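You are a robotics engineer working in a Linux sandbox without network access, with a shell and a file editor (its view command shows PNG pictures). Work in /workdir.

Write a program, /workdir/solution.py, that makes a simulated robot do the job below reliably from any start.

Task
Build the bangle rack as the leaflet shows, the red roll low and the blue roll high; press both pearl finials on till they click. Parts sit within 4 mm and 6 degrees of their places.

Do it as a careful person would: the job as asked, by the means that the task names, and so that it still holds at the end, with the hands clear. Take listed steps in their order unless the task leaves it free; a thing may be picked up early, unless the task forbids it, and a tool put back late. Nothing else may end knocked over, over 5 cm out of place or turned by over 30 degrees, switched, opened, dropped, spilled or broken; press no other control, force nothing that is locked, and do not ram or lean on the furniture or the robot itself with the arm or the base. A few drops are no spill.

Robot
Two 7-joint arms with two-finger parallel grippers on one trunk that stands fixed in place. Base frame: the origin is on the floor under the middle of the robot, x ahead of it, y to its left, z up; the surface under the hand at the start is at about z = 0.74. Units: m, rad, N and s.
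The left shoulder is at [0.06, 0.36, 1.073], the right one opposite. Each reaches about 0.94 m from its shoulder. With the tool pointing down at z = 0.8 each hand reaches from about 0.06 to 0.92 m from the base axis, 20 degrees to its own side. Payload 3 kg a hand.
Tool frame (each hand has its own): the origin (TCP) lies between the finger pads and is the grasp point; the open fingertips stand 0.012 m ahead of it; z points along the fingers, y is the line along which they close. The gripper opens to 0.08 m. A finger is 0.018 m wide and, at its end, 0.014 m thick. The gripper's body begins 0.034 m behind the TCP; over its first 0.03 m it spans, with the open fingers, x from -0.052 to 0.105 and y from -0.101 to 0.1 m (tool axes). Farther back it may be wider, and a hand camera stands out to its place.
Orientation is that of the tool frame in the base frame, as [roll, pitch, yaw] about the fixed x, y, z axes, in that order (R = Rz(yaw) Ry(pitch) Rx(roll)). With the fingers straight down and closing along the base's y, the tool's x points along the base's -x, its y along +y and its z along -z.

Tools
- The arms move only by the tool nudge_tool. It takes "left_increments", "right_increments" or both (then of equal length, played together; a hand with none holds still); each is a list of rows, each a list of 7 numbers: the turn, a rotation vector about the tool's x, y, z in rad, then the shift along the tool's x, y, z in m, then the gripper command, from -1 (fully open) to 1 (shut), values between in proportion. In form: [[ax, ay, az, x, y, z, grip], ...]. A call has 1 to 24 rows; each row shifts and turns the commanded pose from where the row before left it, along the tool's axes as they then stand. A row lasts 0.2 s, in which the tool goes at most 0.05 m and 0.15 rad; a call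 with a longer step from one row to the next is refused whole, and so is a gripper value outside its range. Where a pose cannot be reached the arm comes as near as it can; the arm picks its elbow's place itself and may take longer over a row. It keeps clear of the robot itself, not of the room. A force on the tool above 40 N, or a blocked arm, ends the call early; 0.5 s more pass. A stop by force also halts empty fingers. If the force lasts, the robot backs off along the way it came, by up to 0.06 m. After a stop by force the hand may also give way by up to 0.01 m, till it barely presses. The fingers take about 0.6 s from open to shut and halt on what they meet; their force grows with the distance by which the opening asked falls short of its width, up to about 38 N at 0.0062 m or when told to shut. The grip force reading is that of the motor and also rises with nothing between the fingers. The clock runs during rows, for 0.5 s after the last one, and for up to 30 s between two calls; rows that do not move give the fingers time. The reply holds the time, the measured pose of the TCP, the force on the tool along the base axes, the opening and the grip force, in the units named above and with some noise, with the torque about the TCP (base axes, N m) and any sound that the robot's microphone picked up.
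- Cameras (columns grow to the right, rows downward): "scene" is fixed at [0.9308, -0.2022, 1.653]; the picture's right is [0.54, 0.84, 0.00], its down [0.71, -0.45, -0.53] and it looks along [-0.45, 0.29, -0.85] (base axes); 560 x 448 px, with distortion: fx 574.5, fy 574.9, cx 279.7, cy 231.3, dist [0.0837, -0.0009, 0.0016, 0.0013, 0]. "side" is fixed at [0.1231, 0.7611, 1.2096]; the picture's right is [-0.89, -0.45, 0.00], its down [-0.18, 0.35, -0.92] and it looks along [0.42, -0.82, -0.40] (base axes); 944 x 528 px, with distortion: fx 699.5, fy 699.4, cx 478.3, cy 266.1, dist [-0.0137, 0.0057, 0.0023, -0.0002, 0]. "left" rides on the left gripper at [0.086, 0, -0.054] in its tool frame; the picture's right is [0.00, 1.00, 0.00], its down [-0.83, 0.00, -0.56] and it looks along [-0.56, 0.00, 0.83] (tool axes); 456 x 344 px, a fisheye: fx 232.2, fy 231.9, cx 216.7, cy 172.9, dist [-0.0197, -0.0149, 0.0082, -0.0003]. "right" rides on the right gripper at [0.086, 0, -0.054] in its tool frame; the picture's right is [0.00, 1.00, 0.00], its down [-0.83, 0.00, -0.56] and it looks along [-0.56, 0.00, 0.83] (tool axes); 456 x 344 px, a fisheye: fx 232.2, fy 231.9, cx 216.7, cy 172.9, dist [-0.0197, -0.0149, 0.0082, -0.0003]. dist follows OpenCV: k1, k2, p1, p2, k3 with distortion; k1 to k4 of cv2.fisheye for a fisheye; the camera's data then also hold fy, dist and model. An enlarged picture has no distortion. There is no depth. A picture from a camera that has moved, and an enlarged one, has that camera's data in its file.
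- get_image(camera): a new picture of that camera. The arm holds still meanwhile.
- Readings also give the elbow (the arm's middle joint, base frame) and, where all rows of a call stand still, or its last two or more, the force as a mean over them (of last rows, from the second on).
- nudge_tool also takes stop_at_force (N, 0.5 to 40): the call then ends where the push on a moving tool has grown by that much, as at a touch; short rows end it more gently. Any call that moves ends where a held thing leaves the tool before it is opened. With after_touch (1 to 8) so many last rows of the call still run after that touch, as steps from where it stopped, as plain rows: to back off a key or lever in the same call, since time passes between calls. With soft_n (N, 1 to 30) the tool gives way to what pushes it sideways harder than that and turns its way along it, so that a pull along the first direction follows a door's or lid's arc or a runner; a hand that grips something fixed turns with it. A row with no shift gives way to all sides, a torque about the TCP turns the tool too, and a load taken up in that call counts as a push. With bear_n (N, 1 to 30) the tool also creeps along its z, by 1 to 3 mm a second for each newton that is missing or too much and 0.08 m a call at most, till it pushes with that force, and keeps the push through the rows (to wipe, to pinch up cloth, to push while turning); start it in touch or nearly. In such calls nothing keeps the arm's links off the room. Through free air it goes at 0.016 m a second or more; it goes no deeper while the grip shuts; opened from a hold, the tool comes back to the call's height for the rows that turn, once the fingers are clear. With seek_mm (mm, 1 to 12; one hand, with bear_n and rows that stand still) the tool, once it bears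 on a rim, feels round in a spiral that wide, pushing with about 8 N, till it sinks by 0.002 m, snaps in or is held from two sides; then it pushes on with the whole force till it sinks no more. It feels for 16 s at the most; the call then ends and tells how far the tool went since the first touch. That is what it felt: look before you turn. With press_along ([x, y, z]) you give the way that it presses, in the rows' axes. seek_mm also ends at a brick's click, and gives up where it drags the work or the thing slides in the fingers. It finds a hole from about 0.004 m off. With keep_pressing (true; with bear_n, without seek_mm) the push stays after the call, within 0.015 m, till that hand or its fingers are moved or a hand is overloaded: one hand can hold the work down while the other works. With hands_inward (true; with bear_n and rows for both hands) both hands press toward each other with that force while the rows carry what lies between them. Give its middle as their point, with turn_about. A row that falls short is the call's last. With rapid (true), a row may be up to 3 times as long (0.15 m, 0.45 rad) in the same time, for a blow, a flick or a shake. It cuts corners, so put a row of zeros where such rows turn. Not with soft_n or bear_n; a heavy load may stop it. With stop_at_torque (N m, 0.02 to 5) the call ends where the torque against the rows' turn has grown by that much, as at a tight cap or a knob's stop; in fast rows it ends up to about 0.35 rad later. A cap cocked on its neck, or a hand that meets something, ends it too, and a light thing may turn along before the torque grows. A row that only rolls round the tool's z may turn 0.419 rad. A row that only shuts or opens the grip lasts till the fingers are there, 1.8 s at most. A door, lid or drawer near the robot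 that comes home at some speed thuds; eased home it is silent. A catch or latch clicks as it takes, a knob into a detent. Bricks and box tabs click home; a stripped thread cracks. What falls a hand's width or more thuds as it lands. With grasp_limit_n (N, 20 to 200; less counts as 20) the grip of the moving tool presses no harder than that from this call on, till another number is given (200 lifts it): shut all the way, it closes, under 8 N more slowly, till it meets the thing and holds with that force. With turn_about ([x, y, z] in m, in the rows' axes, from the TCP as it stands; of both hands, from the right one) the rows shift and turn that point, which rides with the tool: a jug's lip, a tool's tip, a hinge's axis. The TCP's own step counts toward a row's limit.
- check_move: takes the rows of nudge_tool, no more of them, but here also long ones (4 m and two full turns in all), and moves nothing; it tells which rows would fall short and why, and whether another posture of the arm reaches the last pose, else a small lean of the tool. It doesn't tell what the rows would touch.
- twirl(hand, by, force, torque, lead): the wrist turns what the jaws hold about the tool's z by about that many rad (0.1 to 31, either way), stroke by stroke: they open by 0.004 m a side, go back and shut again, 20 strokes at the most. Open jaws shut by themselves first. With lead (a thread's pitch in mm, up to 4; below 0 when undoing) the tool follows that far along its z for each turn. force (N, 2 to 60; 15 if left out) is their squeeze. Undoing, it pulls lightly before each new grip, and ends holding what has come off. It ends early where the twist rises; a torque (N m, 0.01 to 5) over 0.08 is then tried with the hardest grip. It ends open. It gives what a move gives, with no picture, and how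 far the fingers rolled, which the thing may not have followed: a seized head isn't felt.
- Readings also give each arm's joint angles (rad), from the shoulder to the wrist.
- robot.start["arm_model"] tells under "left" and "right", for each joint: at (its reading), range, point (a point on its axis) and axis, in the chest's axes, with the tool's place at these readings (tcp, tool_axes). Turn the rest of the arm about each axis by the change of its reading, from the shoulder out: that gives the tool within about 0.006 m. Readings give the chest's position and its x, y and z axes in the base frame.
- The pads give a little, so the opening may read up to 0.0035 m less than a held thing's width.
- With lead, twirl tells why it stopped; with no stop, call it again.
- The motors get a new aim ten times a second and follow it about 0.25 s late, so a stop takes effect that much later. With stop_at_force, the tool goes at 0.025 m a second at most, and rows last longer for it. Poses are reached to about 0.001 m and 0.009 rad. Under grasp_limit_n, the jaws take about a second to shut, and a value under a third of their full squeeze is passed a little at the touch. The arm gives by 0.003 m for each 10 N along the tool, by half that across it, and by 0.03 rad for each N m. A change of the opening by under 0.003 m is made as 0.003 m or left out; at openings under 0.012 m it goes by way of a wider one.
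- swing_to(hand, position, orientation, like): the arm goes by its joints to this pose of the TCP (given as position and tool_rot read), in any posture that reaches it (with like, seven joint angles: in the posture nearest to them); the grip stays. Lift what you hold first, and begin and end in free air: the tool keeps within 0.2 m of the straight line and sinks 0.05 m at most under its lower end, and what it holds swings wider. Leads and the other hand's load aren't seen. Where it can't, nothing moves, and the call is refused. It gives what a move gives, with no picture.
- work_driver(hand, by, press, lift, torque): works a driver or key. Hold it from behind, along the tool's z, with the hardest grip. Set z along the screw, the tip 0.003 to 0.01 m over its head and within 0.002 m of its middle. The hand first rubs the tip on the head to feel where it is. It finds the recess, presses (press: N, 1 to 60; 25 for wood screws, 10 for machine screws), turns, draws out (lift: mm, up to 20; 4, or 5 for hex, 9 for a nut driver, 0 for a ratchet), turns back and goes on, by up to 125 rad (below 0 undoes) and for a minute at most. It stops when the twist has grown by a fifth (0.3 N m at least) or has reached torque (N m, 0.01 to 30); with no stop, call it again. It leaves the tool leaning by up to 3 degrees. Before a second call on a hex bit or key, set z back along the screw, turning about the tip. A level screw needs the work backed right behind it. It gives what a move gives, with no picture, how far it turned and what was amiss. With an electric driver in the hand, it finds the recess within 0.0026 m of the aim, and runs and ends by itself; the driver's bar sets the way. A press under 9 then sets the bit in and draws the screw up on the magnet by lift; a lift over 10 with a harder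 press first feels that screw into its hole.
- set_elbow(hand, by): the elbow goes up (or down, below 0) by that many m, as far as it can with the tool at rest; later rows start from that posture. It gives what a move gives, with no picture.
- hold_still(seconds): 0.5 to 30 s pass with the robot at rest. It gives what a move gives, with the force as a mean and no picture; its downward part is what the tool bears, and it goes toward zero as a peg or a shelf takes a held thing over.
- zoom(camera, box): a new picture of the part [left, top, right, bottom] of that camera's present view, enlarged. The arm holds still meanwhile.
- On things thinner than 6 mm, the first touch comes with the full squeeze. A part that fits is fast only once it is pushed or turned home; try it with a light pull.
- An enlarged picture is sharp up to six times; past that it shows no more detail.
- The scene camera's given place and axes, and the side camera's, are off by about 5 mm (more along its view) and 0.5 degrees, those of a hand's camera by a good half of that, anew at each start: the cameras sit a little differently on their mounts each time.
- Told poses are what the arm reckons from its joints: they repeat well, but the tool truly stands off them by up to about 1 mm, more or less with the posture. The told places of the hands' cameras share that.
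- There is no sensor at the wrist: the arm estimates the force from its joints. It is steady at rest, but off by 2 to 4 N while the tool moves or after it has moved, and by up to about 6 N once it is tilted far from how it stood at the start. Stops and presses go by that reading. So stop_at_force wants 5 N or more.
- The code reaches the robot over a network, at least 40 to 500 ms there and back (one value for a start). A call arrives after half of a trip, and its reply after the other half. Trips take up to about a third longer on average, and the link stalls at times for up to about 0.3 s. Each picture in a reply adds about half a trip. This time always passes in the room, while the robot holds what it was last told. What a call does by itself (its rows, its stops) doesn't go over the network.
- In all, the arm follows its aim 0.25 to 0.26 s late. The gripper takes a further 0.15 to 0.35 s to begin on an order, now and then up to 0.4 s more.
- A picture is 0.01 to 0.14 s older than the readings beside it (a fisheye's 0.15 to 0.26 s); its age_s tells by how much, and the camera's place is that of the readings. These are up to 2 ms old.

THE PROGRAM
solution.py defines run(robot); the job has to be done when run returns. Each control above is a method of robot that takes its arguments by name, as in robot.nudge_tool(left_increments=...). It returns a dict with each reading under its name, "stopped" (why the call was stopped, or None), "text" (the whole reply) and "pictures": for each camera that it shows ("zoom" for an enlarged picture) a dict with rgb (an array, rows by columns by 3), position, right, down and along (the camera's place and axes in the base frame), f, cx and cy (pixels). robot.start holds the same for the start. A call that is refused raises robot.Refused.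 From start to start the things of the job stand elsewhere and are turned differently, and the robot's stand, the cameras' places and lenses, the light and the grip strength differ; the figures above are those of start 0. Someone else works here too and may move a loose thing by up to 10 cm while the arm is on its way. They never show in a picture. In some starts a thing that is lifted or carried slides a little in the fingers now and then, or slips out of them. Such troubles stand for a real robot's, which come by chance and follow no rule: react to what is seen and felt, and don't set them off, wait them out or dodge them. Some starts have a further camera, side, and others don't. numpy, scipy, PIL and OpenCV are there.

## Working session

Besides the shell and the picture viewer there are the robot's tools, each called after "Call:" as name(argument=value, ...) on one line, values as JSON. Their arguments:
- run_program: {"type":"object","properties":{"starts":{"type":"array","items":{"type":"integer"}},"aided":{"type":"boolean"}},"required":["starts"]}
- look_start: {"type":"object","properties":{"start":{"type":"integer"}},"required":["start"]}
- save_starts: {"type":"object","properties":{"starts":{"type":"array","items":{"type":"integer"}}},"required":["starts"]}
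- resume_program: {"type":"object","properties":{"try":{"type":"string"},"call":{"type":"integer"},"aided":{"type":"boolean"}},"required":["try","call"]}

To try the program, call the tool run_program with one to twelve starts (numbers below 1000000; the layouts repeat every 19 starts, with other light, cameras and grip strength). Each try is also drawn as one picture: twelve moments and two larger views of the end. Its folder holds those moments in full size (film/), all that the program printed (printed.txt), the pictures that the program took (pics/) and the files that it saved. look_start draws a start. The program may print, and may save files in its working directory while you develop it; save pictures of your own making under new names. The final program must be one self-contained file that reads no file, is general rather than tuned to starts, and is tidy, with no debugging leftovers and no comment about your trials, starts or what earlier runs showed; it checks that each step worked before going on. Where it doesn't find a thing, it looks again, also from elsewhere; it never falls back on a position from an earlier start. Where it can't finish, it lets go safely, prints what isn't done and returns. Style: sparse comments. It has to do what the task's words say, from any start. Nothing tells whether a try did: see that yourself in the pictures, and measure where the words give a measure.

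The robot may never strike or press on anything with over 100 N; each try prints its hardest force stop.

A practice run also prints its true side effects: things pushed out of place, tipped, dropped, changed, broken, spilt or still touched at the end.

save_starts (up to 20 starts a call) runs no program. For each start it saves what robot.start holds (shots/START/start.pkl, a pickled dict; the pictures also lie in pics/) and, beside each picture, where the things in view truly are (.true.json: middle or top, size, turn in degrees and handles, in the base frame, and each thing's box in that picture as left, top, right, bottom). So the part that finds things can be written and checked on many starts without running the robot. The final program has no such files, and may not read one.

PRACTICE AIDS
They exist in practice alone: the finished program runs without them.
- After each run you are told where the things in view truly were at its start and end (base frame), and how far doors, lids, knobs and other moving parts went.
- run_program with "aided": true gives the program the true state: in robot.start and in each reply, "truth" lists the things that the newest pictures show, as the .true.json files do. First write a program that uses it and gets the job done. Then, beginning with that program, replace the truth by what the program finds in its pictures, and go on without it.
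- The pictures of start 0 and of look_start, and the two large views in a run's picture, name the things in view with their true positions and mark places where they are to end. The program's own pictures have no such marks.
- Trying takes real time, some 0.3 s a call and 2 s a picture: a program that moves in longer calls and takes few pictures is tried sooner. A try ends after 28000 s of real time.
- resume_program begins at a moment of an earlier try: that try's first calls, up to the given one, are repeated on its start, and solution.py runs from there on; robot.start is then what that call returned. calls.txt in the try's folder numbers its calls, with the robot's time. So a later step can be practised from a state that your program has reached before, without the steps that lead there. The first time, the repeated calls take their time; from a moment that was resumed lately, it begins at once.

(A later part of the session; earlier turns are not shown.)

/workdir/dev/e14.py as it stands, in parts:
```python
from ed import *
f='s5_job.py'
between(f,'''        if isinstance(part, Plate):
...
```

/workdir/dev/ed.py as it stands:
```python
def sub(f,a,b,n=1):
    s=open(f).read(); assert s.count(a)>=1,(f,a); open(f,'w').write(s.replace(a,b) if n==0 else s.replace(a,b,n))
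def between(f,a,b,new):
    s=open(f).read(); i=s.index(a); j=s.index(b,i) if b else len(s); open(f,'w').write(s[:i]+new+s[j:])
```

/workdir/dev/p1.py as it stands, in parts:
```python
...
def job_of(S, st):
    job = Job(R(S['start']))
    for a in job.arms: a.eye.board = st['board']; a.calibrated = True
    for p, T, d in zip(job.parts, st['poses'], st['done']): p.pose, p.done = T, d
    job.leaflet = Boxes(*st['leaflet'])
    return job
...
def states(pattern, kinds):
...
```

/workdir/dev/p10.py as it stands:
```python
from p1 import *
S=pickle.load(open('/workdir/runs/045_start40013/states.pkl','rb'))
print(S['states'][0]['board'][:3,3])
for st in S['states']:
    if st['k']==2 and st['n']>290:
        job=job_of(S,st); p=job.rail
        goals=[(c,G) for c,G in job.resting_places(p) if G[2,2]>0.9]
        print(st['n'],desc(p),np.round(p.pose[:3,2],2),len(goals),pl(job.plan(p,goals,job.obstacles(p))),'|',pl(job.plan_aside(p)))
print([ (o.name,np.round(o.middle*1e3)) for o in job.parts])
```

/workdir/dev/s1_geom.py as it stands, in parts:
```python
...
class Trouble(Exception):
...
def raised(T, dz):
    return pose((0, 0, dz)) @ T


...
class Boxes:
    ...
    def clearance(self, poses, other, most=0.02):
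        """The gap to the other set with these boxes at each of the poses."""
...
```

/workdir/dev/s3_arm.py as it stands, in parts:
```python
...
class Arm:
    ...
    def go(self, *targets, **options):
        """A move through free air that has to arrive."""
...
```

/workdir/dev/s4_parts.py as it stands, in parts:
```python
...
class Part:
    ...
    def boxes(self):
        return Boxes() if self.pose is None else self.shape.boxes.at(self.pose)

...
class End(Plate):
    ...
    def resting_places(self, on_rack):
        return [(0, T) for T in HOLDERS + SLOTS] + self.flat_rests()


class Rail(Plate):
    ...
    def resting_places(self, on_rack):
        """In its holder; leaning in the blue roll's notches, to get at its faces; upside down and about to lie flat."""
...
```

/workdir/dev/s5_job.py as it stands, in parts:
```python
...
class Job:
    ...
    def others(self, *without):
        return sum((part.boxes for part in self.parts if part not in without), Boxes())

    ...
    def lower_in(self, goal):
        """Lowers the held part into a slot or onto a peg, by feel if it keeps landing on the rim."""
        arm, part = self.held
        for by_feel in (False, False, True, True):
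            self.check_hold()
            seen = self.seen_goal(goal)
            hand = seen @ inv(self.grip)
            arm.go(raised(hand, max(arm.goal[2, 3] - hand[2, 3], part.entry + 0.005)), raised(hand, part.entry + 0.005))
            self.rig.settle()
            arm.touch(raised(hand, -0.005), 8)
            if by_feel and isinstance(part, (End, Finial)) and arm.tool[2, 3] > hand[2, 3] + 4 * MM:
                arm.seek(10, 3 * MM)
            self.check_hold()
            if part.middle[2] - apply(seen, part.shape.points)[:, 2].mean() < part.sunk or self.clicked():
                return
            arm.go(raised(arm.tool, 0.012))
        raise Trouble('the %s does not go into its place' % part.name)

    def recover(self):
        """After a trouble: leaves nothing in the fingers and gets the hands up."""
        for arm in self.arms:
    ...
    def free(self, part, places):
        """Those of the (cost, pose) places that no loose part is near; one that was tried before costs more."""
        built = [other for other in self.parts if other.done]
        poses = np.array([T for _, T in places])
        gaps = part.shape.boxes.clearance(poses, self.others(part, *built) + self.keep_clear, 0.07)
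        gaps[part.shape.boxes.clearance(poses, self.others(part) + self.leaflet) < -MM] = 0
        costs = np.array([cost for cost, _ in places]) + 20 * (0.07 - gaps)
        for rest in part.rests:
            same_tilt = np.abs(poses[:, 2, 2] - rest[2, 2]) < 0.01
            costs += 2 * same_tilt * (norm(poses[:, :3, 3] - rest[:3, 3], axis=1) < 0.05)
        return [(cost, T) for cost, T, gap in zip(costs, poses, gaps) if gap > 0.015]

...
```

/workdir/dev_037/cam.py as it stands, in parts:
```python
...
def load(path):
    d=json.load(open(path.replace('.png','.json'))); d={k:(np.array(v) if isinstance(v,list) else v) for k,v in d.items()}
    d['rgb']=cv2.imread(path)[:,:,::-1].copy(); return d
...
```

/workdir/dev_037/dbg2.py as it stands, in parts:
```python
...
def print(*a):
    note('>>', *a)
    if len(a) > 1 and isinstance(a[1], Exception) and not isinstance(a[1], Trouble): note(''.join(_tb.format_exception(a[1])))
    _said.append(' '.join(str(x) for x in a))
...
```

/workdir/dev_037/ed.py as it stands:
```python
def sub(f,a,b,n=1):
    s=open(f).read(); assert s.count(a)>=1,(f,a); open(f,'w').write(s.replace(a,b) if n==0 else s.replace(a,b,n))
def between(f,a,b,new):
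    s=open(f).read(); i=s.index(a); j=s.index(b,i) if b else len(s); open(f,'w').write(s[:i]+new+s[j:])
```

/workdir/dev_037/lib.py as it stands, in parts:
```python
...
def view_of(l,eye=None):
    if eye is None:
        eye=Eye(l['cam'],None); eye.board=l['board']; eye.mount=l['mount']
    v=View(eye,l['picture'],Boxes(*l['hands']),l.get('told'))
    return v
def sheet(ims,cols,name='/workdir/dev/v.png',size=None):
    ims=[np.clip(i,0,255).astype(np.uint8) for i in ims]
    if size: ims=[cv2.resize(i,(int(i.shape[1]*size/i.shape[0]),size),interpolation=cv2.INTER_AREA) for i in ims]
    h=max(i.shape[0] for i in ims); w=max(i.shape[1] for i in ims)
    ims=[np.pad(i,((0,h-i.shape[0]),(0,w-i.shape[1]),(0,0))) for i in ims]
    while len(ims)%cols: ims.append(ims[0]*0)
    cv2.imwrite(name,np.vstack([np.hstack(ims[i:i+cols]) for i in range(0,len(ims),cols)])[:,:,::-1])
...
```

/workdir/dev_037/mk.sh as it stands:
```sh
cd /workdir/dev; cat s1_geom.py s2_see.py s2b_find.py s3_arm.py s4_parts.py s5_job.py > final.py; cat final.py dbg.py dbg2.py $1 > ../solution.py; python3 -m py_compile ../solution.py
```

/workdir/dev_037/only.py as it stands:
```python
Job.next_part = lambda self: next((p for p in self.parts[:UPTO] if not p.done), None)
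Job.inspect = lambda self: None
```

```bash
cd /workdir/dev; cat >> p10.py <<'E'
print(st['done'],[fmt(e.pose) for e in job.ends])
pl_=p.resting_places(True)[2:10]
P=np.array([T for _,T in pl_])
print(p.shape.boxes.clearance(P,job.others(p))*1e3, p.shape.boxes.clearance(P,job.leaflet)*1e3, p.shape.boxes.clearance(P,job.others(p,*job.ends),0.07)*1e3)
for r in ('044_start2008','044_start2021','045_start2023'):
    S=pickle.load(open(f'/workdir/runs/{r}/states.pkl','rb')); job=job_of(S,S['states'][-1]);p=job.rail
    print(p.shape.boxes.clearance(P,job.ends[0].boxes+job.ends[1].boxes)*1e3,[fmt(e.pose) for e in job.ends])
E
python3 p10.py | tail -5
```

```text
[np.True_, np.True_, False, False, False, False, False] ['[-0.1 74.8  5. ] [-1.  3.  2.]', '[ -0.1 -74.8   5.2] [-2. -4. -5.]']
[-1.00039925 -1.00039925 -1.00039925 -1.00039925 -1.00346831 -1.00346831 -1.00346831 -1.00346831] [20. 20. 20. 20. 20. 20. 20. 20.] [70. 70. 70. 70. 70. 70. 70. 70.]
[-0.69346414 -0.69346414 -0.69346414 -0.69346414 -0.69378967 -0.69378967 -0.69378967 -0.69378967] ['[-0.4 75.2  5. ] [-3. -0. -0.]', '[ -0.4 -74.7   4.6] [ 4. -1.  3.]']
[-0.06583678 -0.06583678 -0.06583678 -0.06583678 -0.06330822 -0.06330822 -0.06330822 -0.06330822] ['[-0.5 74.   4.5] [-5.  3. -1.]', '[ -0.1 -74.8   4.2] [-0. -1.  6.]']
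[-0.47872473 -0.47872473 -0.47872473 -0.47872473 -0.47979154 -0.47979154 -0.47979154 -0.47979154] ['[ 0.3 75.3  4.7] [-1. -1. -1.]', '[  0.2 -74.8   4.7] [-3. -0. -2.]']
```

```bash
cd /workdir/dev; python3 - <<'E'
from ed import *
sub('s5_job.py',"self.others(part) + self.leaflet) < -MM] = 0","self.others(part) + self.leaflet) < -2.5 * MM] = 0")
E
python3 p10.py | head -6; python3 p2.py 2>&1 | tail -20; sed -n '/#359/,$p' ../runs/045_start2011/notes.txt | head -20 | cut -c1-200
```

```text
[0.48776675 0.04025255 0.75266816]
295 c [-124.   -1.   12.] tilt 132 long-slope 0 [-0.74 -0.   -0.67] 10 None | right c16.1 tilt 0.34 w40 to [  80. -380.   15.] t163
328 c [ -29. -388.    3.] tilt 180 long-slope -0 [ 0.  0. -1.] 10 None | right c12.8 tilt 0.00 w20 to [  80. -380.   15.] t163
363 c [  81. -371.   -9.] tilt 89 long-slope 0 [ 0.   -1.    0.01] 10 right c6.4 tilt 0.40 w44 to [ 40. -12. 123.] t20 | right c6.4 tilt 0.40 w44 to [ 40. -12. 123.] t20
394 c [  81. -381.   -9.] tilt 90 long-slope 0 [ 0. -1. -0.] 10 right c6.4 tilt 0.40 w44 to [ 40. -12. 123.] t20 | right c6.4 tilt 0.40 w44 to [ 40. -12. 123.] t20
425 c [ 121. -470.   -9.] tilt 91 long-slope 0 [-0.   -1.   -0.01] 10 right c6.5 tilt 0.40 w44 to [ 40. -12. 123.] t20 | right c6.5 tilt 0.40 w44 to [ 40. -12. 123.] t20
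A gap -0.1 | build right c5.2 tilt 0.55 w30 to [ 0.  0. 89.] t0 | aside None skew 0.25 hand [-101.   -0.   25.] | sweep None 0s
A2 gap -0.1 | build None | aside right c15.7 tilt 0.55 w30 to [  80. -380.   15.] t163 skew 0.25 hand [-101.    0.   25.] | sweep None 1s
B gap -0.4 | build right c5.6 tilt 0.34 w40 to [ 0.  0. 89.] t0 | aside None skew -0.50 hand [-125.    0.   28.] | sweep None 0s
B2 gap -0.4 | build None | aside right c16.0 tilt 0.34 w40 to [  80. -380.   15.] t163 skew -0.50 hand [-125.   -0.   28.] | sweep None 0s
C gap -3.4 | build None | aside None None | sweep right c0.6 from [-88.  12.  29.] by [ -0. -40.   0.] tilt 0.00 1s
C2 gap -3.4 | build None | aside None None | sweep right c0.6 from [-88.  12.  29.] by [ -0. -40.   0.] tilt 0.00 1s
D gap -3.0 | build None | aside None None | sweep right c-2.6 from [-148.   -0.   16.] by [-30.   0.   0.] tilt 0.00 1s
D2 gap -3.0 | build None | aside None None | sweep right c-2.6 from [-148.   -0.   16.] by [-30.   0.   0.] tilt 0.00 1s
gap gap -4.0 | build None | aside None None | sweep right c0.9 from [-85.  -0.  18.] by [ 0. 40.  0.] tilt 0.25 1s
front gap -0.0 | build None | aside left c6.6 tilt 0.40 w44 to [ 40. -12. 123.] t20 skew 0.00 hand [-135.   12.   15.] | sweep None 0s
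holder_up gap -0.0 | build None | aside right c12.9 tilt 0.00 w20 to [  80. -380.   15.] t163 skew -0.00 hand [-110.  -12.   22.] | sweep None 0s
red_up gap -0.7 | build None | aside left c12.8 tilt 0.00 w20 to [ 80. 380.  15.] t163 skew -0.00 hand [-42.  12. 104.] | sweep None 0s
blue_up gap -4.9 | build None | aside right c12.8 tilt 0.35 w20 to [  80. -380.   15.] t163 skew -0.00 hand [ 42. -12. 143.] | sweep None 1s
plinth gap -3.9 | build None | aside None None | sweep None 2s
plinth2 gap -4.1 | build None | aside right c7.0 tilt 0.40 w44 to [ 40.  12. 123.] t20 skew 0.00 hand [-50. -50.  37.] | sweep None 0s
behind gap -0.0 | build None | aside None None | sweep right c-1.3 from [93. -0. 16.] by [ 39. -10.   0.] tilt 0.00 3s
edge gap -0.0 | build None | aside None None | sweep right c-2.6 from [-154.   -0.    4.] by [-26.  15.   0.] tilt 0.00 2s
[('left end', array([ 9., 76., 73.])), ('right end', array([  8., -75.,  73.])), ('tie rail', array([-154.,   -0.,  -10.])), ('red roll', array([-54., 357.,   5.])), ('blue roll', array([ -65., -247.,   17.])), ('finial', array([-125., -152.,    8.])), ('finial', array([ 123., -177.,    7.]))]
#359 t555 study True tie rail L74 sh 0.81 est [  6.9 -13.6 134.3] err [-0.1 -0.6  0.3] yaw 86.0 tilt 159 off 73.6 cpu2.8
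#359 take tie rail right c12.81 hand [  8.7 -26.5 140.4   1.5   0.3  -0.1] w0.020 to [ -60. -470.] t163
#363 t560 confirm tie rail L75 sh 0.81 est [  7.1 -13.6 134.5] err [ 0.1 -0.6  0.5] yaw 86.0 tilt 159
#365 t564 touch False tool [  9.8 -26.6 140.5] F [ 0.3 -0.7  1.4]
#369 t567 check_hold tie rail L76 sh 0.37 est [  7.3 -12.2 165.7] err [0.3 0.8 1.7] yaw 86.0 tilt 159 tool [  9.4 -26.2 171.2] F [-0.3 -1.2 -0.5] w 0.0034 grip [-13.    0.4  -6.2]
#371 t574 bring [ -60.  -470.    15.4] [-2060. -2060.   311.]
#373 t575 check_hold tie rail L77 sh 0.28 est [ -64.  -470.3   24.9] err [ 0.   0.7 -0.1] yaw 90.0 tilt 163 tool [ -60.9 -483.7   33.7] F [-1.2 -1.1 -0.1] w 0.0034 grip [-13.3   0.3  -4.6]
#375 t580 touch True tool [ -61.  -483.9   10.5] F [ 0.  -1.6  0. ]
#382 follow_board L78 sh 0.90 moved [0. 0. 0.] [ 0. -0. -0.]
   #389 nudge_tool ['stopped in row 2 (right hand): the force on the tool passed its limit at 40 N (the readings are from after the stop); the commanded pose is now the measured one']
>> trouble: the right hand was stopped: stopped in row 2 (right hand): the force on the tool passed its limit at 40 N (the readings are from after the stop); the commanded pose is now the measured one
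#390 t605 recover 
#393 follow_board L80 sh 0.93 moved [0. 0. 0.] [ 0. -0. -0.]
   #395 nudge_tool ['stopped in row 3 (right hand): the force on the tool passed its limit at 67 N (the readings are from after the stop); the commanded pose is now the measured one']
>> trouble: the right hand was stopped: stopped in row 3 (right hand): the force on the tool passed its limit at 67 N (the readings are from after the stop); the commanded pose is now the measured one
   #396 nudge_tool ['stopped in row 1 (right hand): the force on the tool passed its limit at 40 N (the readings are from after the stop); the commanded pose is now the measured one']
>> trouble: the right hand was stopped: stopped in row 1 (right hand): the force on the tool passed its limit at 40 N (the readings are from after the stop); the commanded pose is now the measured one
#397 t617 recover 
#400 follow_board L81 sh 0.92 moved [0. 0. 0.] [ 0. -0. -0.]
   #402 nudge_tool ['stopped in row 2 (right hand): the force on the tool passed its limit at 40 N (the readings are from after the stop); the commanded pose is now the measured one']
```

```bash
cd /workdir/dev; cat > p11.py <<'E'
from lib import *
L=load(sys.argv[1],int(sys.argv[2]))
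last=None
for i,l in enumerate(L):
    if l['truth'] and l['P'] is not None:
        e=[(np.round((np.array(t['centre'])-l['P'])*1e3).tolist(),t['tilt']) for t in l['truth'] if t['name']=='rack end']
        if e!=last and len(e)==2: print(i,l['n'],e); last=e
E
python3 p11.py 045 2011 | tail -8;  python3 p11.py 045 2004 | sed -n 8,20p
```

```text
27 113 [([5.0, 75.0, 75.0], 0), ([35.0, -150.0, 70.0], 0)]
28 121 [([5.0, 75.0, 74.0], 0), ([35.0, -150.0, 70.0], 0)]
33 149 [([5.0, 75.0, 74.0], 0), ([35.0, -150.0, 101.0], 0)]
34 153 [([5.0, 75.0, 74.0], 0), ([3.0, -75.0, 112.0], 0)]
36 160 [([5.0, 75.0, 74.0], 0), ([5.0, -74.0, 75.0], 0)]
37 168 [([5.0, 75.0, 74.0], 0), ([5.0, -75.0, 74.0], 0)]
49 233 [([5.0, 75.0, 74.0], 0), ([4.0, -75.0, 74.0], 0)]
69 339 [([12.0, 75.0, 86.0], 11), ([4.0, -75.0, 74.0], 0)]
36 164 [([5.0, 75.0, 74.0], 0), ([5.0, -74.0, 75.0], 0)]
37 172 [([5.0, 75.0, 74.0], 0), ([5.0, -74.0, 74.0], 0)]
63 314 [([5.0, 75.0, 74.0], 0), ([5.0, -75.0, 74.0], 0)]
69 349 [([71.0, 58.0, 34.0], 90), ([-35.0, -30.0, 78.0], 3)]
83 405 [([71.0, 58.0, 64.0], 90), ([-35.0, -30.0, 78.0], 3)]
84 408 [([45.0, 149.0, 109.0], 0), ([-35.0, -30.0, 78.0], 3)]
86 415 [([46.0, 149.0, 89.0], 0), ([-35.0, -30.0, 78.0], 3)]
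87 418 [([45.0, 149.0, 100.0], 0), ([-35.0, -30.0, 78.0], 3)]
89 425 [([46.0, 150.0, 89.0], 0), ([-35.0, -30.0, 78.0], 3)]
90 428 [([45.0, 150.0, 100.0], 0), ([-35.0, -30.0, 78.0], 3)]
92 436 [([46.0, 150.0, 89.0], 1), ([-35.0, -30.0, 78.0], 3)]
93 439 [([47.0, 150.0, 98.0], 1), ([-35.0, -30.0, 78.0], 3)]
95 447 [([46.0, 150.0, 88.0], 0), ([-35.0, -30.0, 78.0], 3)]
```

```bash
cd /workdir/dev; sed -n '/#294 take/,/#359 take/p' ../runs/045_start2011/notes.txt | cut -c1-200; cat > p12.py <<'E'
from lib import *
L=load(sys.argv[1],int(sys.argv[2]))
sheet([view_of(L[int(i)]).rgb for i in sys.argv[3:]],4,size=400)
E
python3 p12.py 045 2011 66 67 68 69
```

```text
#294 take tie rail right c7.42 hand [  88.1 -387.7    3.9    3.9   -0.     0.4] w0.044 to [ 40. -12.] t20
#300 t458 confirm tie rail L61 sh 0.97 est [  87.7 -388.2  -10.2] err [-0.3 -0.2 -0.2] yaw -135.0 tilt 90
#302 t463 touch False tool [  88.4 -389.     2.6] F [-0.4  0.4 -0.6]
#306 t466 check_hold tie rail L62 sh 0.61 est [  87.9 -388.7   20.4] err [-0.1 -0.7  0.4] yaw -135.0 tilt 90 tool [  87.8 -388.4   33.1] F [-0.3 -0.2 -1.1] w 0.0268 grip [-5.1 14.3 11.7]
#306 t466 easy_way False held True
#309 t475 bring [ 39.7 -12.  123. ] [ -275.   275. -1553.]
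#311 t476 check_hold tie rail L63 sh 0.20 est [ 45.1 -12.9 161.5] err [ 0.1  0.1 -0.5] yaw 90.0 tilt 20 tool [ 32.8 -13.  166.2] F [ 0.2 -0.6 -0.4] w 0.0266 grip [-5.2 14.3 12.1]
#312 t479 touch False tool [ 32.3 -12.4 139.8] F [-1.1  0.   2.1]
#319 follow_board L64 sh 0.93 moved [0. 0. 0.] [ 0. -0. -0.]
#328 t506 study True tie rail L67 sh 0.53 est [ 46.5 -12.1 135.6] err [1.5 0.9 0.6] yaw 90.0 tilt 30 off 65.2 cpu10.8
#328 take tie rail right c0.65 hand [ 47.6 -24.1 137.1   1.6   0.7  -0. ] w0.020 to [0. 0.] t0
#333 t517 confirm tie rail L68 sh 0.56 est [ 46.8 -10.3 136.5] err [1.8 2.7 1.5] yaw 90.0 tilt 30
#335 t521 touch False tool [ 48.4 -22.  138.7] F [-0.2 -1.4  1. ]
#339 t524 check_hold tie rail L69 sh 0.07 est [ 45.9 -10.9 165.9] err [-0.1  2.1  0.9] yaw 90.0 tilt 42 tool [ 48.6 -22.4 168. ] F [ 0.4 -2.6  1.1] w 0.0036 grip [-11.5   0.7  17.5]
>> trouble: FORCED DROP tie rail f0.39 at [ 14. -15. 188.]
#343 t530 recover 
#347 follow_board L70 sh 0.88 moved [0. 0. 0.] [ 0. -0. -0.]
#353 t540 spot True tie rail L72 sh 0.53 est [  7.3 -13.5 133.7] err [ 0.3 -0.5 -0.3] yaw 86.0 tilt 159 cpu5.5
#359 t555 study True tie rail L74 sh 0.81 est [  6.9 -13.6 134.3] err [-0.1 -0.6  0.3] yaw 86.0 tilt 159 off 73.6 cpu2.8
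#359 take tie rail right c12.81 hand [  8.7 -26.5 140.4   1.5   0.3  -0.1] w0.020 to [ -60. -470.] t163
```

View /workdir/dev/v.png

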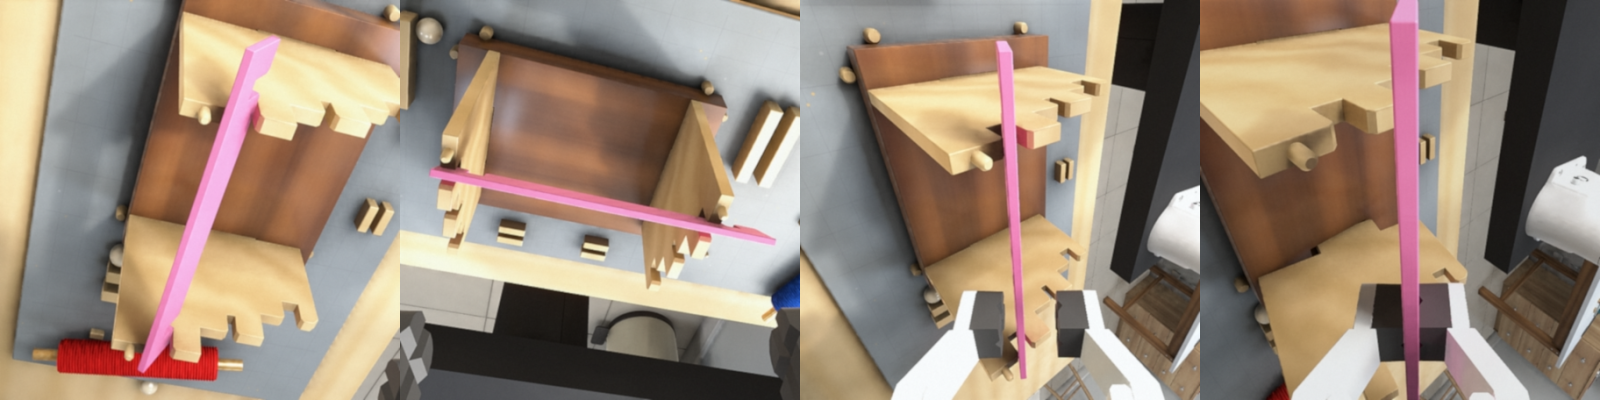

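```bash
cd /workdir/dev; python3 - <<'E'
from ed import *
sub('s5_job.py',"""            arm.go(raised(arm.tool, 0.012))
        raise Trouble('the %s does not go into its place' % part.name)""","""            arm.go(raised(arm.tool, 0.012))
        if part is self.rail:  # an end may have been pulled up, so both are looked at anew
            for end in self.ends:
                end.done = False
        raise Trouble('the %s does not go into its place' % part.name)""")
E
printf 'UPTO, KINDS, NDROP, SEED = 3, [2], 4, 2\nFRANGE = (0.25, 0.7)\n' > extra.py; cat only.py stress.py >> extra.py; sh mk.sh extra.py
```

```text
(no output)
```

Call:
run_program(starts=[2023,2008,40013,2021,2004,2011,2016,2009], aided=true)

```text
start 2023: the program ran to its end; ended at 709 s after 468 calls; force stops 0; side effects: none; picture: runs/047_start2023/film.png
truly, at the start (base frame, m): rack end middle [0.583, 0.19, 0.822], turned -90.0 degrees; rack end middle [0.573, -0.11, 0.822], turned 90.0 degrees; tie rail middle [0.428, 0.04, 0.766], turned -90.0 degrees; bangle roll middle [0.626, 0.418, 0.755], turned -61.0 degrees; bangle roll middle [0.649, 0.036, 0.767], turned -88.0 degrees; pearl finial middle [0.407, -0.092, 0.76], turned -138.0 degrees; pearl finial middle [0.531, -0.177, 0.76], turned 15.0 degrees; rack plinth middle [0.538, 0.04, 0.763], turned -90.0 degrees; grey work board middle [0.538, 0.04, 0.755], turned -90.0 degrees
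truly, at the end (base frame, m): rack end middle [0.543, 0.115, 0.826], turned -90.0 degrees; rack end middle [0.542, -0.035, 0.826], turned -90.0 degrees; tie rail middle [0.537, 0.04, 0.855], turned 90.0 degrees; bangle roll middle [0.626, 0.418, 0.755], turned -61.0 degrees; bangle roll middle [0.649, 0.036, 0.767], turned -88.0 degrees; pearl finial middle [0.407, -0.092, 0.76], turned -138.0 degrees; pearl finial middle [0.531, -0.177, 0.76], turned 15.0 degrees
drops {2: 4};  red roll, blue roll, finial, finial

start 2008: the program ran to its end; ended at 932 s after 589 calls; force stops 0; side effects: none; picture: runs/047_start2008/film.png
truly, at the start (base frame, m): rack end middle [0.633, 0.09, 0.822], turned -90.0 degrees; rack end middle [0.623, -0.21, 0.822], turned 90.0 degrees; tie rail middle [0.478, -0.06, 0.766], turned -90.0 degrees; bangle roll middle [0.573, 0.136, 0.767], turned 167.0 degrees; bangle roll middle [0.532, -0.26, 0.767], turned -169.0 degrees; pearl finial middle [0.706, -0.032, 0.76], turned 39.0 degrees; pearl finial middle [0.655, -0.337, 0.76], turned 154.0 degrees; rack plinth middle [0.588, -0.06, 0.763], turned -90.0 degrees; grey work board middle [0.588, -0.06, 0.755], turned -90.0 degrees
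truly, at the end (base frame, m): rack end middle [0.593, 0.015, 0.826], turned -90.0 degrees; rack end middle [0.593, -0.135, 0.826], turned -90.0 degrees; tie rail middle [0.589, -0.06, 0.855], turned -90.0 degrees; bangle roll middle [0.573, 0.136, 0.767], turned 167.0 degrees; bangle roll middle [0.532, -0.26, 0.767], turned -169.0 degrees; pearl finial middle [0.706, -0.032, 0.76], turned 39.0 degrees; pearl finial middle [0.655, -0.337, 0.76], turned 154.0 degrees
drops {2: 4}; the fingers met something on the way to t | the fingers met something on the way to t |  red roll, blue roll, finial, finial

start 40013: the program ran to its end; ended at 691 s after 463 calls; force stops 0; side effects: none; picture: runs/047_start40013/film.png
truly, at the start (base frame, m): rack end middle [0.533, 0.19, 0.822], turned -90.0 degrees; rack end middle [0.523, -0.11, 0.822], turned 90.0 degrees; tie rail middle [0.378, 0.04, 0.766], turned -90.0 degrees; bangle roll middle [0.421, 0.317, 0.767], turned -5.0 degrees; bangle roll middle [0.382, -0.181, 0.767], turned 115.0 degrees; pearl finial middle [0.653, 0.193, 0.748], turned 116.0 degrees; pearl finial middle [0.424, 0.226, 0.76], turned 80.0 degrees; bangle rack leaflet middle [0.759, -0.032, 0.873], turned -89.0 degrees; rack plinth middle [0.488, 0.04, 0.763], turned -90.0 degrees; grey work board middle [0.488, 0.04, 0.755], turned -90.0 degrees
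truly, at the end (base frame, m): rack end middle [0.493, 0.115, 0.826], turned -90.0 degrees; rack end middle [0.493, -0.035, 0.826], turned -90.0 degrees; tie rail middle [0.403, 0.05, 0.759], turned -90.0 degrees; bangle roll middle [0.421, 0.317, 0.767], turned -5.0 degrees; bangle roll middle [0.382, -0.181, 0.767], turned 115.0 degrees; pearl finial middle [0.653, 0.193, 0.748], turned 116.0 degrees; pearl finial middle [0.424, 0.226, 0.76], turned 80.0 degrees
drops {2: 4}; there is no room to take the tie rail | there is no room to take the tie rail | there is no room to take the tie rail | there is no room to take the tie rail | there is no room to take the tie rail | gave up after 6 tries |  tie rail, red roll, blue roll, finial, f

start 2021: the program ran to its end; ended at 880 s after 567 calls; force stops 0; side effects: none; picture: runs/047_start2021/film.png
truly, at the start (base frame, m): rack end middle [0.533, 0.19, 0.822], turned -90.0 degrees; rack end middle [0.523, -0.11, 0.822], turned 90.0 degrees; tie rail middle [0.378, 0.04, 0.766], turned -90.0 degrees; bangle roll middle [0.433, 0.398, 0.756], turned -109.0 degrees; bangle roll middle [0.424, -0.206, 0.77], turned -161.0 degrees; pearl finial middle [0.364, -0.113, 0.76], turned 97.0 degrees; pearl finial middle [0.612, -0.136, 0.76], turned -108.0 degrees; rack plinth middle [0.488, 0.04, 0.763], turned -90.0 degrees; grey work board middle [0.488, 0.04, 0.755], turned -90.0 degrees; bangle rack leaflet middle [0.781, 0.081, 0.873], turned -88.0 degrees
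truly, at the end (base frame, m): rack end middle [0.493, 0.115, 0.826], turned -90.0 degrees; rack end middle [0.493, -0.035, 0.826], turned -90.0 degrees; tie rail middle [0.488, 0.04, 0.855], turned 90.0 degrees; bangle roll middle [0.434, 0.398, 0.756], turned -109.0 degrees; bangle roll middle [0.424, -0.206, 0.77], turned -161.0 degrees; pearl finial middle [0.364, -0.113, 0.76], turned 97.0 degrees; pearl finial middle [0.612, -0.136, 0.76], turned -108.0 degrees
drops {2: 4}; the right hand was stopped: stopped in ro | the right hand was stopped: stopped in ro |  red roll, blue roll, finial, finial

start 2004: the program ran to its end; ended at 974 s after 582 calls; force stops 0; side effects: none; picture: runs/047_start2004/film.png
truly, at the start (base frame, m): rack end middle [0.583, 0.19, 0.822], turned -90.0 degrees; rack end middle [0.573, -0.11, 0.822], turned 90.0 degrees; tie rail middle [0.428, 0.04, 0.766], turned -90.0 degrees; bangle roll middle [0.626, 0.418, 0.755], turned -61.0 degrees; bangle roll middle [0.649, 0.036, 0.767], turned -88.0 degrees; pearl finial middle [0.407, -0.092, 0.76], turned -138.0 degrees; pearl finial middle [0.531, -0.177, 0.76], turned 15.0 degrees; rack plinth middle [0.538, 0.04, 0.763], turned -90.0 degrees; grey work board middle [0.538, 0.04, 0.755], turned -90.0 degrees; bangle rack leaflet middle [0.826, 0.092, 0.873], turned -97.0 degrees
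truly, at the end (base frame, m): rack end middle [0.543, 0.115, 0.826], turned -90.0 degrees; rack end middle [0.543, -0.035, 0.826], turned -90.0 degrees; tie rail middle [0.537, 0.04, 0.855], turned -90.0 degrees; bangle roll middle [0.626, 0.418, 0.755], turned -61.0 degrees; bangle roll middle [0.649, 0.036, 0.767], turned -88.0 degrees; pearl finial middle [0.407, -0.092, 0.76], turned -138.0 degrees; pearl finial middle [0.531, -0.177, 0.76], turned 15.0 degrees
drops {2: 4};  red roll, blue roll, finial, finial

start 2011: the program ran to its end; ended at 699 s after 451 calls; force stops 0; side effects: none; picture: runs/047_start2011/film.png
truly, at the start (base frame, m): rack end middle [0.583, 0.19, 0.822], turned -90.0 degrees; rack end middle [0.573, -0.11, 0.822], turned 90.0 degrees; tie rail middle [0.428, 0.04, 0.766], turned -90.0 degrees; bangle roll middle [0.568, 0.267, 0.771], turned -169.0 degrees; bangle roll middle [0.466, -0.229, 0.767], turned 160.0 degrees; pearl finial middle [0.546, 0.331, 0.748], turned -104.0 degrees; pearl finial middle [0.605, 0.164, 0.76], turned -94.0 degrees; rack plinth middle [0.538, 0.04, 0.763], turned -90.0 degrees; grey work board middle [0.538, 0.04, 0.755], turned -90.0 degrees; bangle rack leaflet middle [0.84, 0.095, 0.873], turned -93.0 degrees
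truly, at the end (base frame, m): rack end middle [0.543, 0.115, 0.826], turned -90.0 degrees; rack end middle [0.543, -0.035, 0.826], turned -90.0 degrees; tie rail middle [0.538, 0.04, 0.855], turned -90.0 degrees; bangle roll middle [0.568, 0.267, 0.771], turned -169.0 degrees; bangle roll middle [0.466, -0.229, 0.767], turned 160.0 degrees; pearl finial middle [0.546, 0.331, 0.748], turned -104.0 degrees; pearl finial middle [0.605, 0.164, 0.76], turned -94.0 degrees
drops {2: 4}; the tie rail is not seen where it lay |  red roll, blue roll, finial, finial

start 2016: the program ran to its end; ended at 694 s after 461 calls; force stops 0; side effects: none; picture: runs/047_start2016/film.png
truly, at the start (base frame, m): rack end middle [0.533, 0.14, 0.822], turned -90.0 degrees; rack end middle [0.523, -0.16, 0.822], turned 90.0 degrees; tie rail middle [0.378, -0.01, 0.766], turned -90.0 degrees; bangle roll middle [0.553, 0.396, 0.755], turned -16.0 degrees; bangle roll middle [0.377, -0.235, 0.767], turned 56.0 degrees; pearl finial middle [0.323, 0.052, 0.748], turned -142.0 degrees; pearl finial middle [0.513, -0.304, 0.748], turned 60.0 degrees; rack plinth middle [0.488, -0.01, 0.763], turned -90.0 degrees; grey work board middle [0.488, -0.01, 0.755], turned -90.0 degrees; bangle rack leaflet middle [0.801, -0.043, 0.873], turned -97.0 degrees
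truly, at the end (base frame, m): rack end middle [0.493, 0.065, 0.826], turned -90.0 degrees; rack end middle [0.493, -0.085, 0.826], turned -90.0 degrees; tie rail middle [0.403, 0.001, 0.759], turned -90.0 degrees; bangle roll middle [0.553, 0.396, 0.755], turned -16.0 degrees; bangle roll middle [0.377, -0.235, 0.767], turned 56.0 degrees; pearl finial middle [0.323, 0.052, 0.748], turned -142.0 degrees; pearl finial middle [0.513, -0.304, 0.748], turned 60.0 degrees
drops {2: 4}; there is no room to take the tie rail | there is no room to take the tie rail | there is no room to take the tie rail | there is no room to take the tie rail | there is no room to take the tie rail | gave up after 6 tries |  tie rail, red roll, blue roll, finial, f

start 2009: the program ran to its end; ended at 769 s after 415 calls; force stops 0; side effects: none; picture: runs/047_start2009/film.png
truly, at the start (base frame, m): rack end middle [0.583, 0.09, 0.822], turned -90.0 degrees; rack end middle [0.573, -0.21, 0.822], turned 90.0 degrees; tie rail middle [0.428, -0.06, 0.766], turned -90.0 degrees; bangle roll middle [0.436, 0.142, 0.767], turned -177.0 degrees; bangle roll middle [0.528, -0.354, 0.765], turned 82.0 degrees; pearl finial middle [0.403, 0.004, 0.76], turned 177.0 degrees; pearl finial middle [0.422, -0.18, 0.76], turned -72.0 degrees; rack plinth middle [0.538, -0.06, 0.763], turned -90.0 degrees; grey work board middle [0.538, -0.06, 0.755], turned -90.0 degrees; bangle rack leaflet middle [0.855, -0.056, 0.873], turned -106.0 degrees
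truly, at the end (base frame, m): rack end middle [0.543, 0.015, 0.826], turned -90.0 degrees; rack end middle [0.543, -0.135, 0.826], turned -90.0 degrees; tie rail middle [0.538, -0.059, 0.855], turned -90.0 degrees; bangle roll middle [0.436, 0.139, 0.767], turned -177.0 degrees; bangle roll middle [0.537, -0.356, 0.764], turned 82.0 degrees; pearl finial middle [0.403, 0.004, 0.76], turned 177.0 degrees; pearl finial middle [0.422, -0.18, 0.76], turned -72.0 degrees
drops {2: 4};  red roll, blue roll, finial, finial
```

```bash
cd /workdir/runs; for s in 40013 2016; do echo == $s; grep -E '>>|FORCED|take |sweep |ELBOW|study|spot' 047_start$s/notes.txt | cut -c1-150 | tail -n 32 | head -20; done; grep -B8 -A3 'nudge_tool\|swing_to' 047_start2021/notes.txt | cut -c1-220 | tail -32
```

```text
== 40013
#261 t387 study True tie rail L54 sh 0.92 est [-63.8   0.8  37.2] err [ 0.2 -0.2  1.2] yaw -90.0 tilt 0 off 92.4
#261 take tie rail right c1.10 hand [-63.6 -34.2  39.2   1.6  -0.    0. ] w0.020 to [0. 0.] t0
>> trouble: FORCED DROP tie rail f0.50 at [-21. -35. 164.]
#289 t425 spot True tie rail L59 sh 0.87 est [-66.   -1.9  42. ] err [-2.  -2.9  6. ] yaw -90.0 tilt 0 cpu4.1
#297 t441 study True tie rail L61 sh 0.92 est [-64.3   1.3  36.7] err [-0.3  0.3  0.7] yaw -90.0 tilt 0 off 93.0 cpu3.5
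#297 take tie rail right c1.10 hand [-64.  -33.7  38.8   1.6  -0.    0. ] w0.020 to [0. 0.] t0
>> trouble: FORCED DROP tie rail f0.69 at [ -0. -36. 169.]
#324 t472 spot True tie rail L66 sh 0.73 est [-85.1   3.1   8.3] err [-0.1 -0.9  0.3] yaw -90.0 tilt 118 cpu6.6
#332 t494 study True tie rail L68 sh 0.75 est [-84.7   3.8   9.4] err [ 0.3 -0.2  1.4] yaw -90.0 tilt 118 off 150.8 cpu5.9
#347 t524 sweep True tie rail L69 sh 0.96 est [-84.6  33.8   9.4] err [ 0.4 23.8  2.4] yaw -90.0 tilt 92
#361 t548 study True tie rail L72 sh 0.80 est [-85.6  10.    8.5] err [-0.6 -0.   1.5] yaw -90.0 tilt 92 off 151.2 cpu6.2
#361 t548 sweep False tie rail L72 sh 0.80 est [-85.6  10.    8.5] err [-0.6 -0.   1.5] yaw -90.0 tilt 92
#369 t558 study True tie rail L74 sh 0.84 est [-85.4   9.8   8. ] err [-0.4 -0.2  1. ] yaw -90.0 tilt 92 off 151.3
>> trouble: there is no room to take the tie rail
#382 t575 study True tie rail L77 sh 0.84 est [-85.6  10.2   7.6] err [-0.6  0.2  0.6] yaw -90.0 tilt 92 off 151.9
#382 t575 sweep False tie rail L77 sh 0.84 est [-85.6  10.2   7.6] err [-0.6  0.2  0.6] yaw -90.0 tilt 92
#392 t590 study True tie rail L79 sh 0.84 est [-85.4   9.8   8.1] err [-0.4 -0.2  1.1] yaw -90.0 tilt 92 off 151.5
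>> trouble: there is no room to take the tie rail
#405 t607 study True tie rail L82 sh 0.84 est [-85.7   9.7   8.3] err [-0.7 -0.3  1.3] yaw -90.0 tilt 92 off 151.3
#405 t607 sweep False tie rail L82 sh 0.84 est [-85.7   9.7   8.3] err [-0.7 -0.3  1.3] yaw -90.0 tilt 92
== 2016
#262 t390 study True tie rail L55 sh 0.88 est [-69.    1.6  36.4] err [-0.   0.6  0.4] yaw -89.0 tilt 0 off 96.7 cpu5.3
#262 take tie rail right c1.11 hand [-68.8 -33.4  38.5   1.6  -0.    0. ] w0.020 to [0. 0.] t0
>> trouble: FORCED DROP tie rail f0.25 at [-69. -33. 164.]
#290 t426 spot True tie rail L60 sh 0.51 est [-69.3   0.2  57.4] err [ 0.7 -0.8 21.4] yaw -90.0 tilt 0 cpu5.6
#298 t444 study True tie rail L62 sh 0.92 est [-69.7   0.7  37.5] err [ 0.3 -0.3  1.5] yaw -90.0 tilt 0 off 96.2 cpu3.4
#298 take tie rail right c1.13 hand [-69.6 -34.3  39.5   1.6  -0.    0. ] w0.020 to [0. 0.] t0
>> trouble: FORCED DROP tie rail f0.44 at [-23. -34. 163.]
#326 t481 spot True tie rail L67 sh 0.55 est [-84.5   0.7   6.7] err [-0.5 -0.3 -2.3] yaw -90.0 tilt 119 cpu6.2
#334 t502 study True tie rail L69 sh 0.75 est [-84.1   1.5   9.1] err [-0.1  0.5  0.1] yaw -90.0 tilt 119 off 150.6 cpu5.6
#349 t532 sweep True tie rail L70 sh 0.99 est [-84.5  29.4   9.1] err [ 0.5 18.4  2.1] yaw -90.0 tilt 90
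#357 t544 study True tie rail L72 sh 0.81 est [-84.5  10.9   7.4] err [ 0.5 -0.1  0.4] yaw -90.0 tilt 90 off 151.2 cpu3.4
#357 t544 sweep False tie rail L72 sh 0.81 est [-84.5  10.9   7.4] err [ 0.5 -0.1  0.4] yaw -90.0 tilt 90
#367 t560 study True tie rail L74 sh 0.84 est [-84.7  10.6   7.8] err [ 0.3 -0.4  0.8] yaw -90.0 tilt 90 off 151.2
>> trouble: there is no room to take the tie rail
#380 t578 study True tie rail L77 sh 0.85 est [-84.6  10.5   7.8] err [ 0.4 -0.5  0.8] yaw -90.0 tilt 90 off 151.2
#380 t578 sweep False tie rail L77 sh 0.85 est [-84.6  10.5   7.8] err [ 0.4 -0.5  0.8] yaw -90.0 tilt 90
#390 t593 study True tie rail L79 sh 0.82 est [-84.5  10.4   7.3] err [ 0.5 -0.6  0.3] yaw -90.0 tilt 90 off 151.4
>> trouble: there is no room to take the tie rail
#403 t610 study True tie rail L82 sh 0.85 est [-84.6  10.4   7.1] err [ 0.4 -0.6  0.1] yaw -90.0 tilt 90 off 151.5
#403 t610 sweep False tie rail L82 sh 0.85 est [-84.6  10.4   7.1] err [ 0.4 -0.6  0.1] yaw -90.0 tilt 90
#235 t356 check_hold tie rail L50 sh 0.50 est [ -28.6 -383.8   27.8] err [0.4 0.2 0.8] yaw -180.0 tilt 162 tool [ -29.1 -380.5   38.6] F [ 1.4 -1.2 -1.1] w 0.0034 grip [-0.5  0.  -2.7]
#237 t361 touch True tool [ -30.5 -379.9   13.4] F [ 0.2 -0.3  1.7]
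#244 follow_board L51 sh 0.95 moved [0. 0. 0.] [ 0. -0. -0.]
#258 t396 study True tie rail L54 sh 0.86 est [ -30.2 -370.5   -9.1] err [0.8 0.5 0.9] yaw -180.0 tilt 90 off 500.0 cpu6.0
#258 take tie rail right c6.38 hand [ -30.2 -370.6    4.1    0.     0.     0.4] w0.044 to [ 40. -12.] t20
#262 t402 confirm tie rail L55 sh 0.98 est [ -29.9 -370.4   -9.6] err [1.1 0.6 0.4] yaw -180.0 tilt 90
#264 t406 touch False tool [ -29.5 -370.5    3.5] F [ 0.3 -1.7 -0.3]
#268 t410 check_hold tie rail L56 sh 0.68 est [ -30.5 -370.1   20.4] err [ 0.5 -0.1  0.4] yaw -180.0 tilt 90 tool [ -29.9 -370.4   33.2] F [ 0.1 -3.  -2. ] w 0.0267 grip [-4.3 14.1 12.1]
   #269 nudge_tool ['stopped in row 17 (right hand): the held thing left the tool; the commanded pose is now the measured one']
>> trouble: the right hand was stopped: stopped in row 17 (right hand): the held thing left the tool; the commanded pose is now the measured one
#271 t416 recover 
#275 follow_board L57 sh 0.95 moved [0. 0. 0.] [ 0. -0. -0.]
#281 t427 spot True tie rail L59 sh 0.86 est [   2.2 -176.7   26.9] err [ 0.2 -0.7  0.9] yaw -141.0 tilt 84 cpu5.8
#289 t446 study True tie rail L61 sh 0.85 est [   1.9 -176.2   27.2] err [-0.1 -0.2  1.2] yaw -141.0 tilt 84 off 256.5
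#289 take tie rail right c12.10 hand [  -7.3 -182.    40.7    0.7   -0.1   -0.2] w0.044 to [  66. -380.] t90
#293 t451 confirm tie rail L62 sh 1.00 est [   2.1 -176.    26.5] err [0.1 0.  0.5] yaw -141.0 tilt 84
#295 t455 touch False tool [  -6.8 -181.2   40.4] F [-1.2 -1.7 -0.9]
#299 t459 check_hold tie rail L63 sh 0.35 est [   2.2 -177.    55.8] err [ 0.2  0.  -0.2] yaw -141.0 tilt 84 tool [  -6.6 -182.3   70. ] F [-0.4 -1.5 -2.6] w 0.0267 grip [-7.8 14.1 15.7]
   #300 nudge_tool ['stopped in row 13 (right hand): the held thing left the tool; the commanded pose is now the measured one']
>> trouble: the right hand was stopped: stopped in row 13 (right hand): the held thing left the tool; the commanded pose is now the measured one
#302 t465 recover 
#306 follow_board L64 sh 0.97 moved [0. 0. 0.] [ 0. -0. -0.]
```

```bash
cd /workdir/dev; python3 p12.py 047 40013 67 68 71 72 73 74 76 77
```

```text
(no output)
```

View /workdir/dev/v.png

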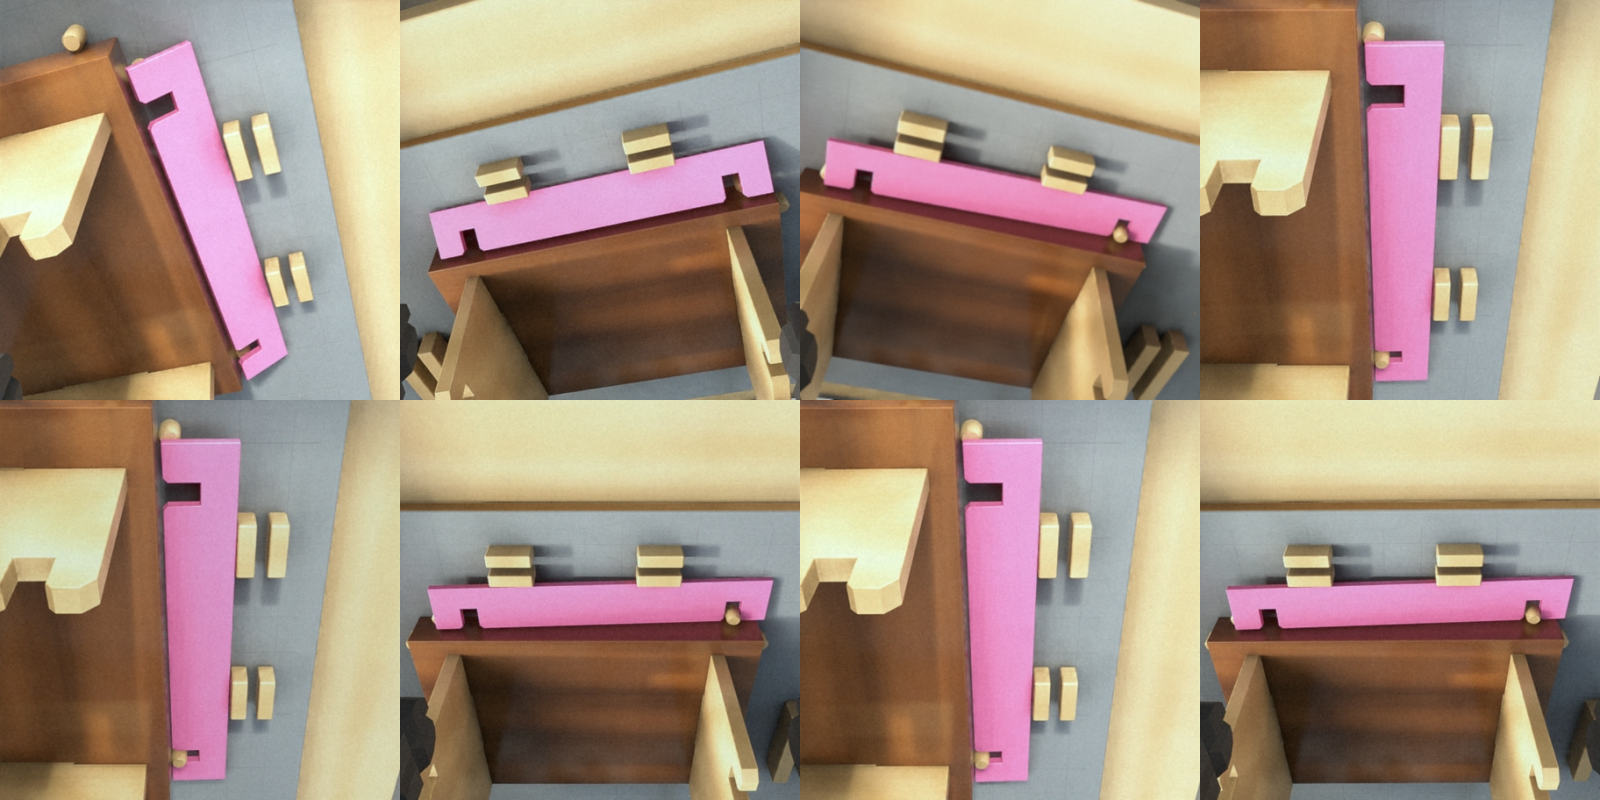

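```bash
cd /workdir/dev; printf 'UPTO, KINDS, NDROP, SEED = 2, [0, 1], 2, 3\n' > extra.py; cat only.py stress.py >> extra.py; sh mk.sh extra.py
```

```text
(no output)
```

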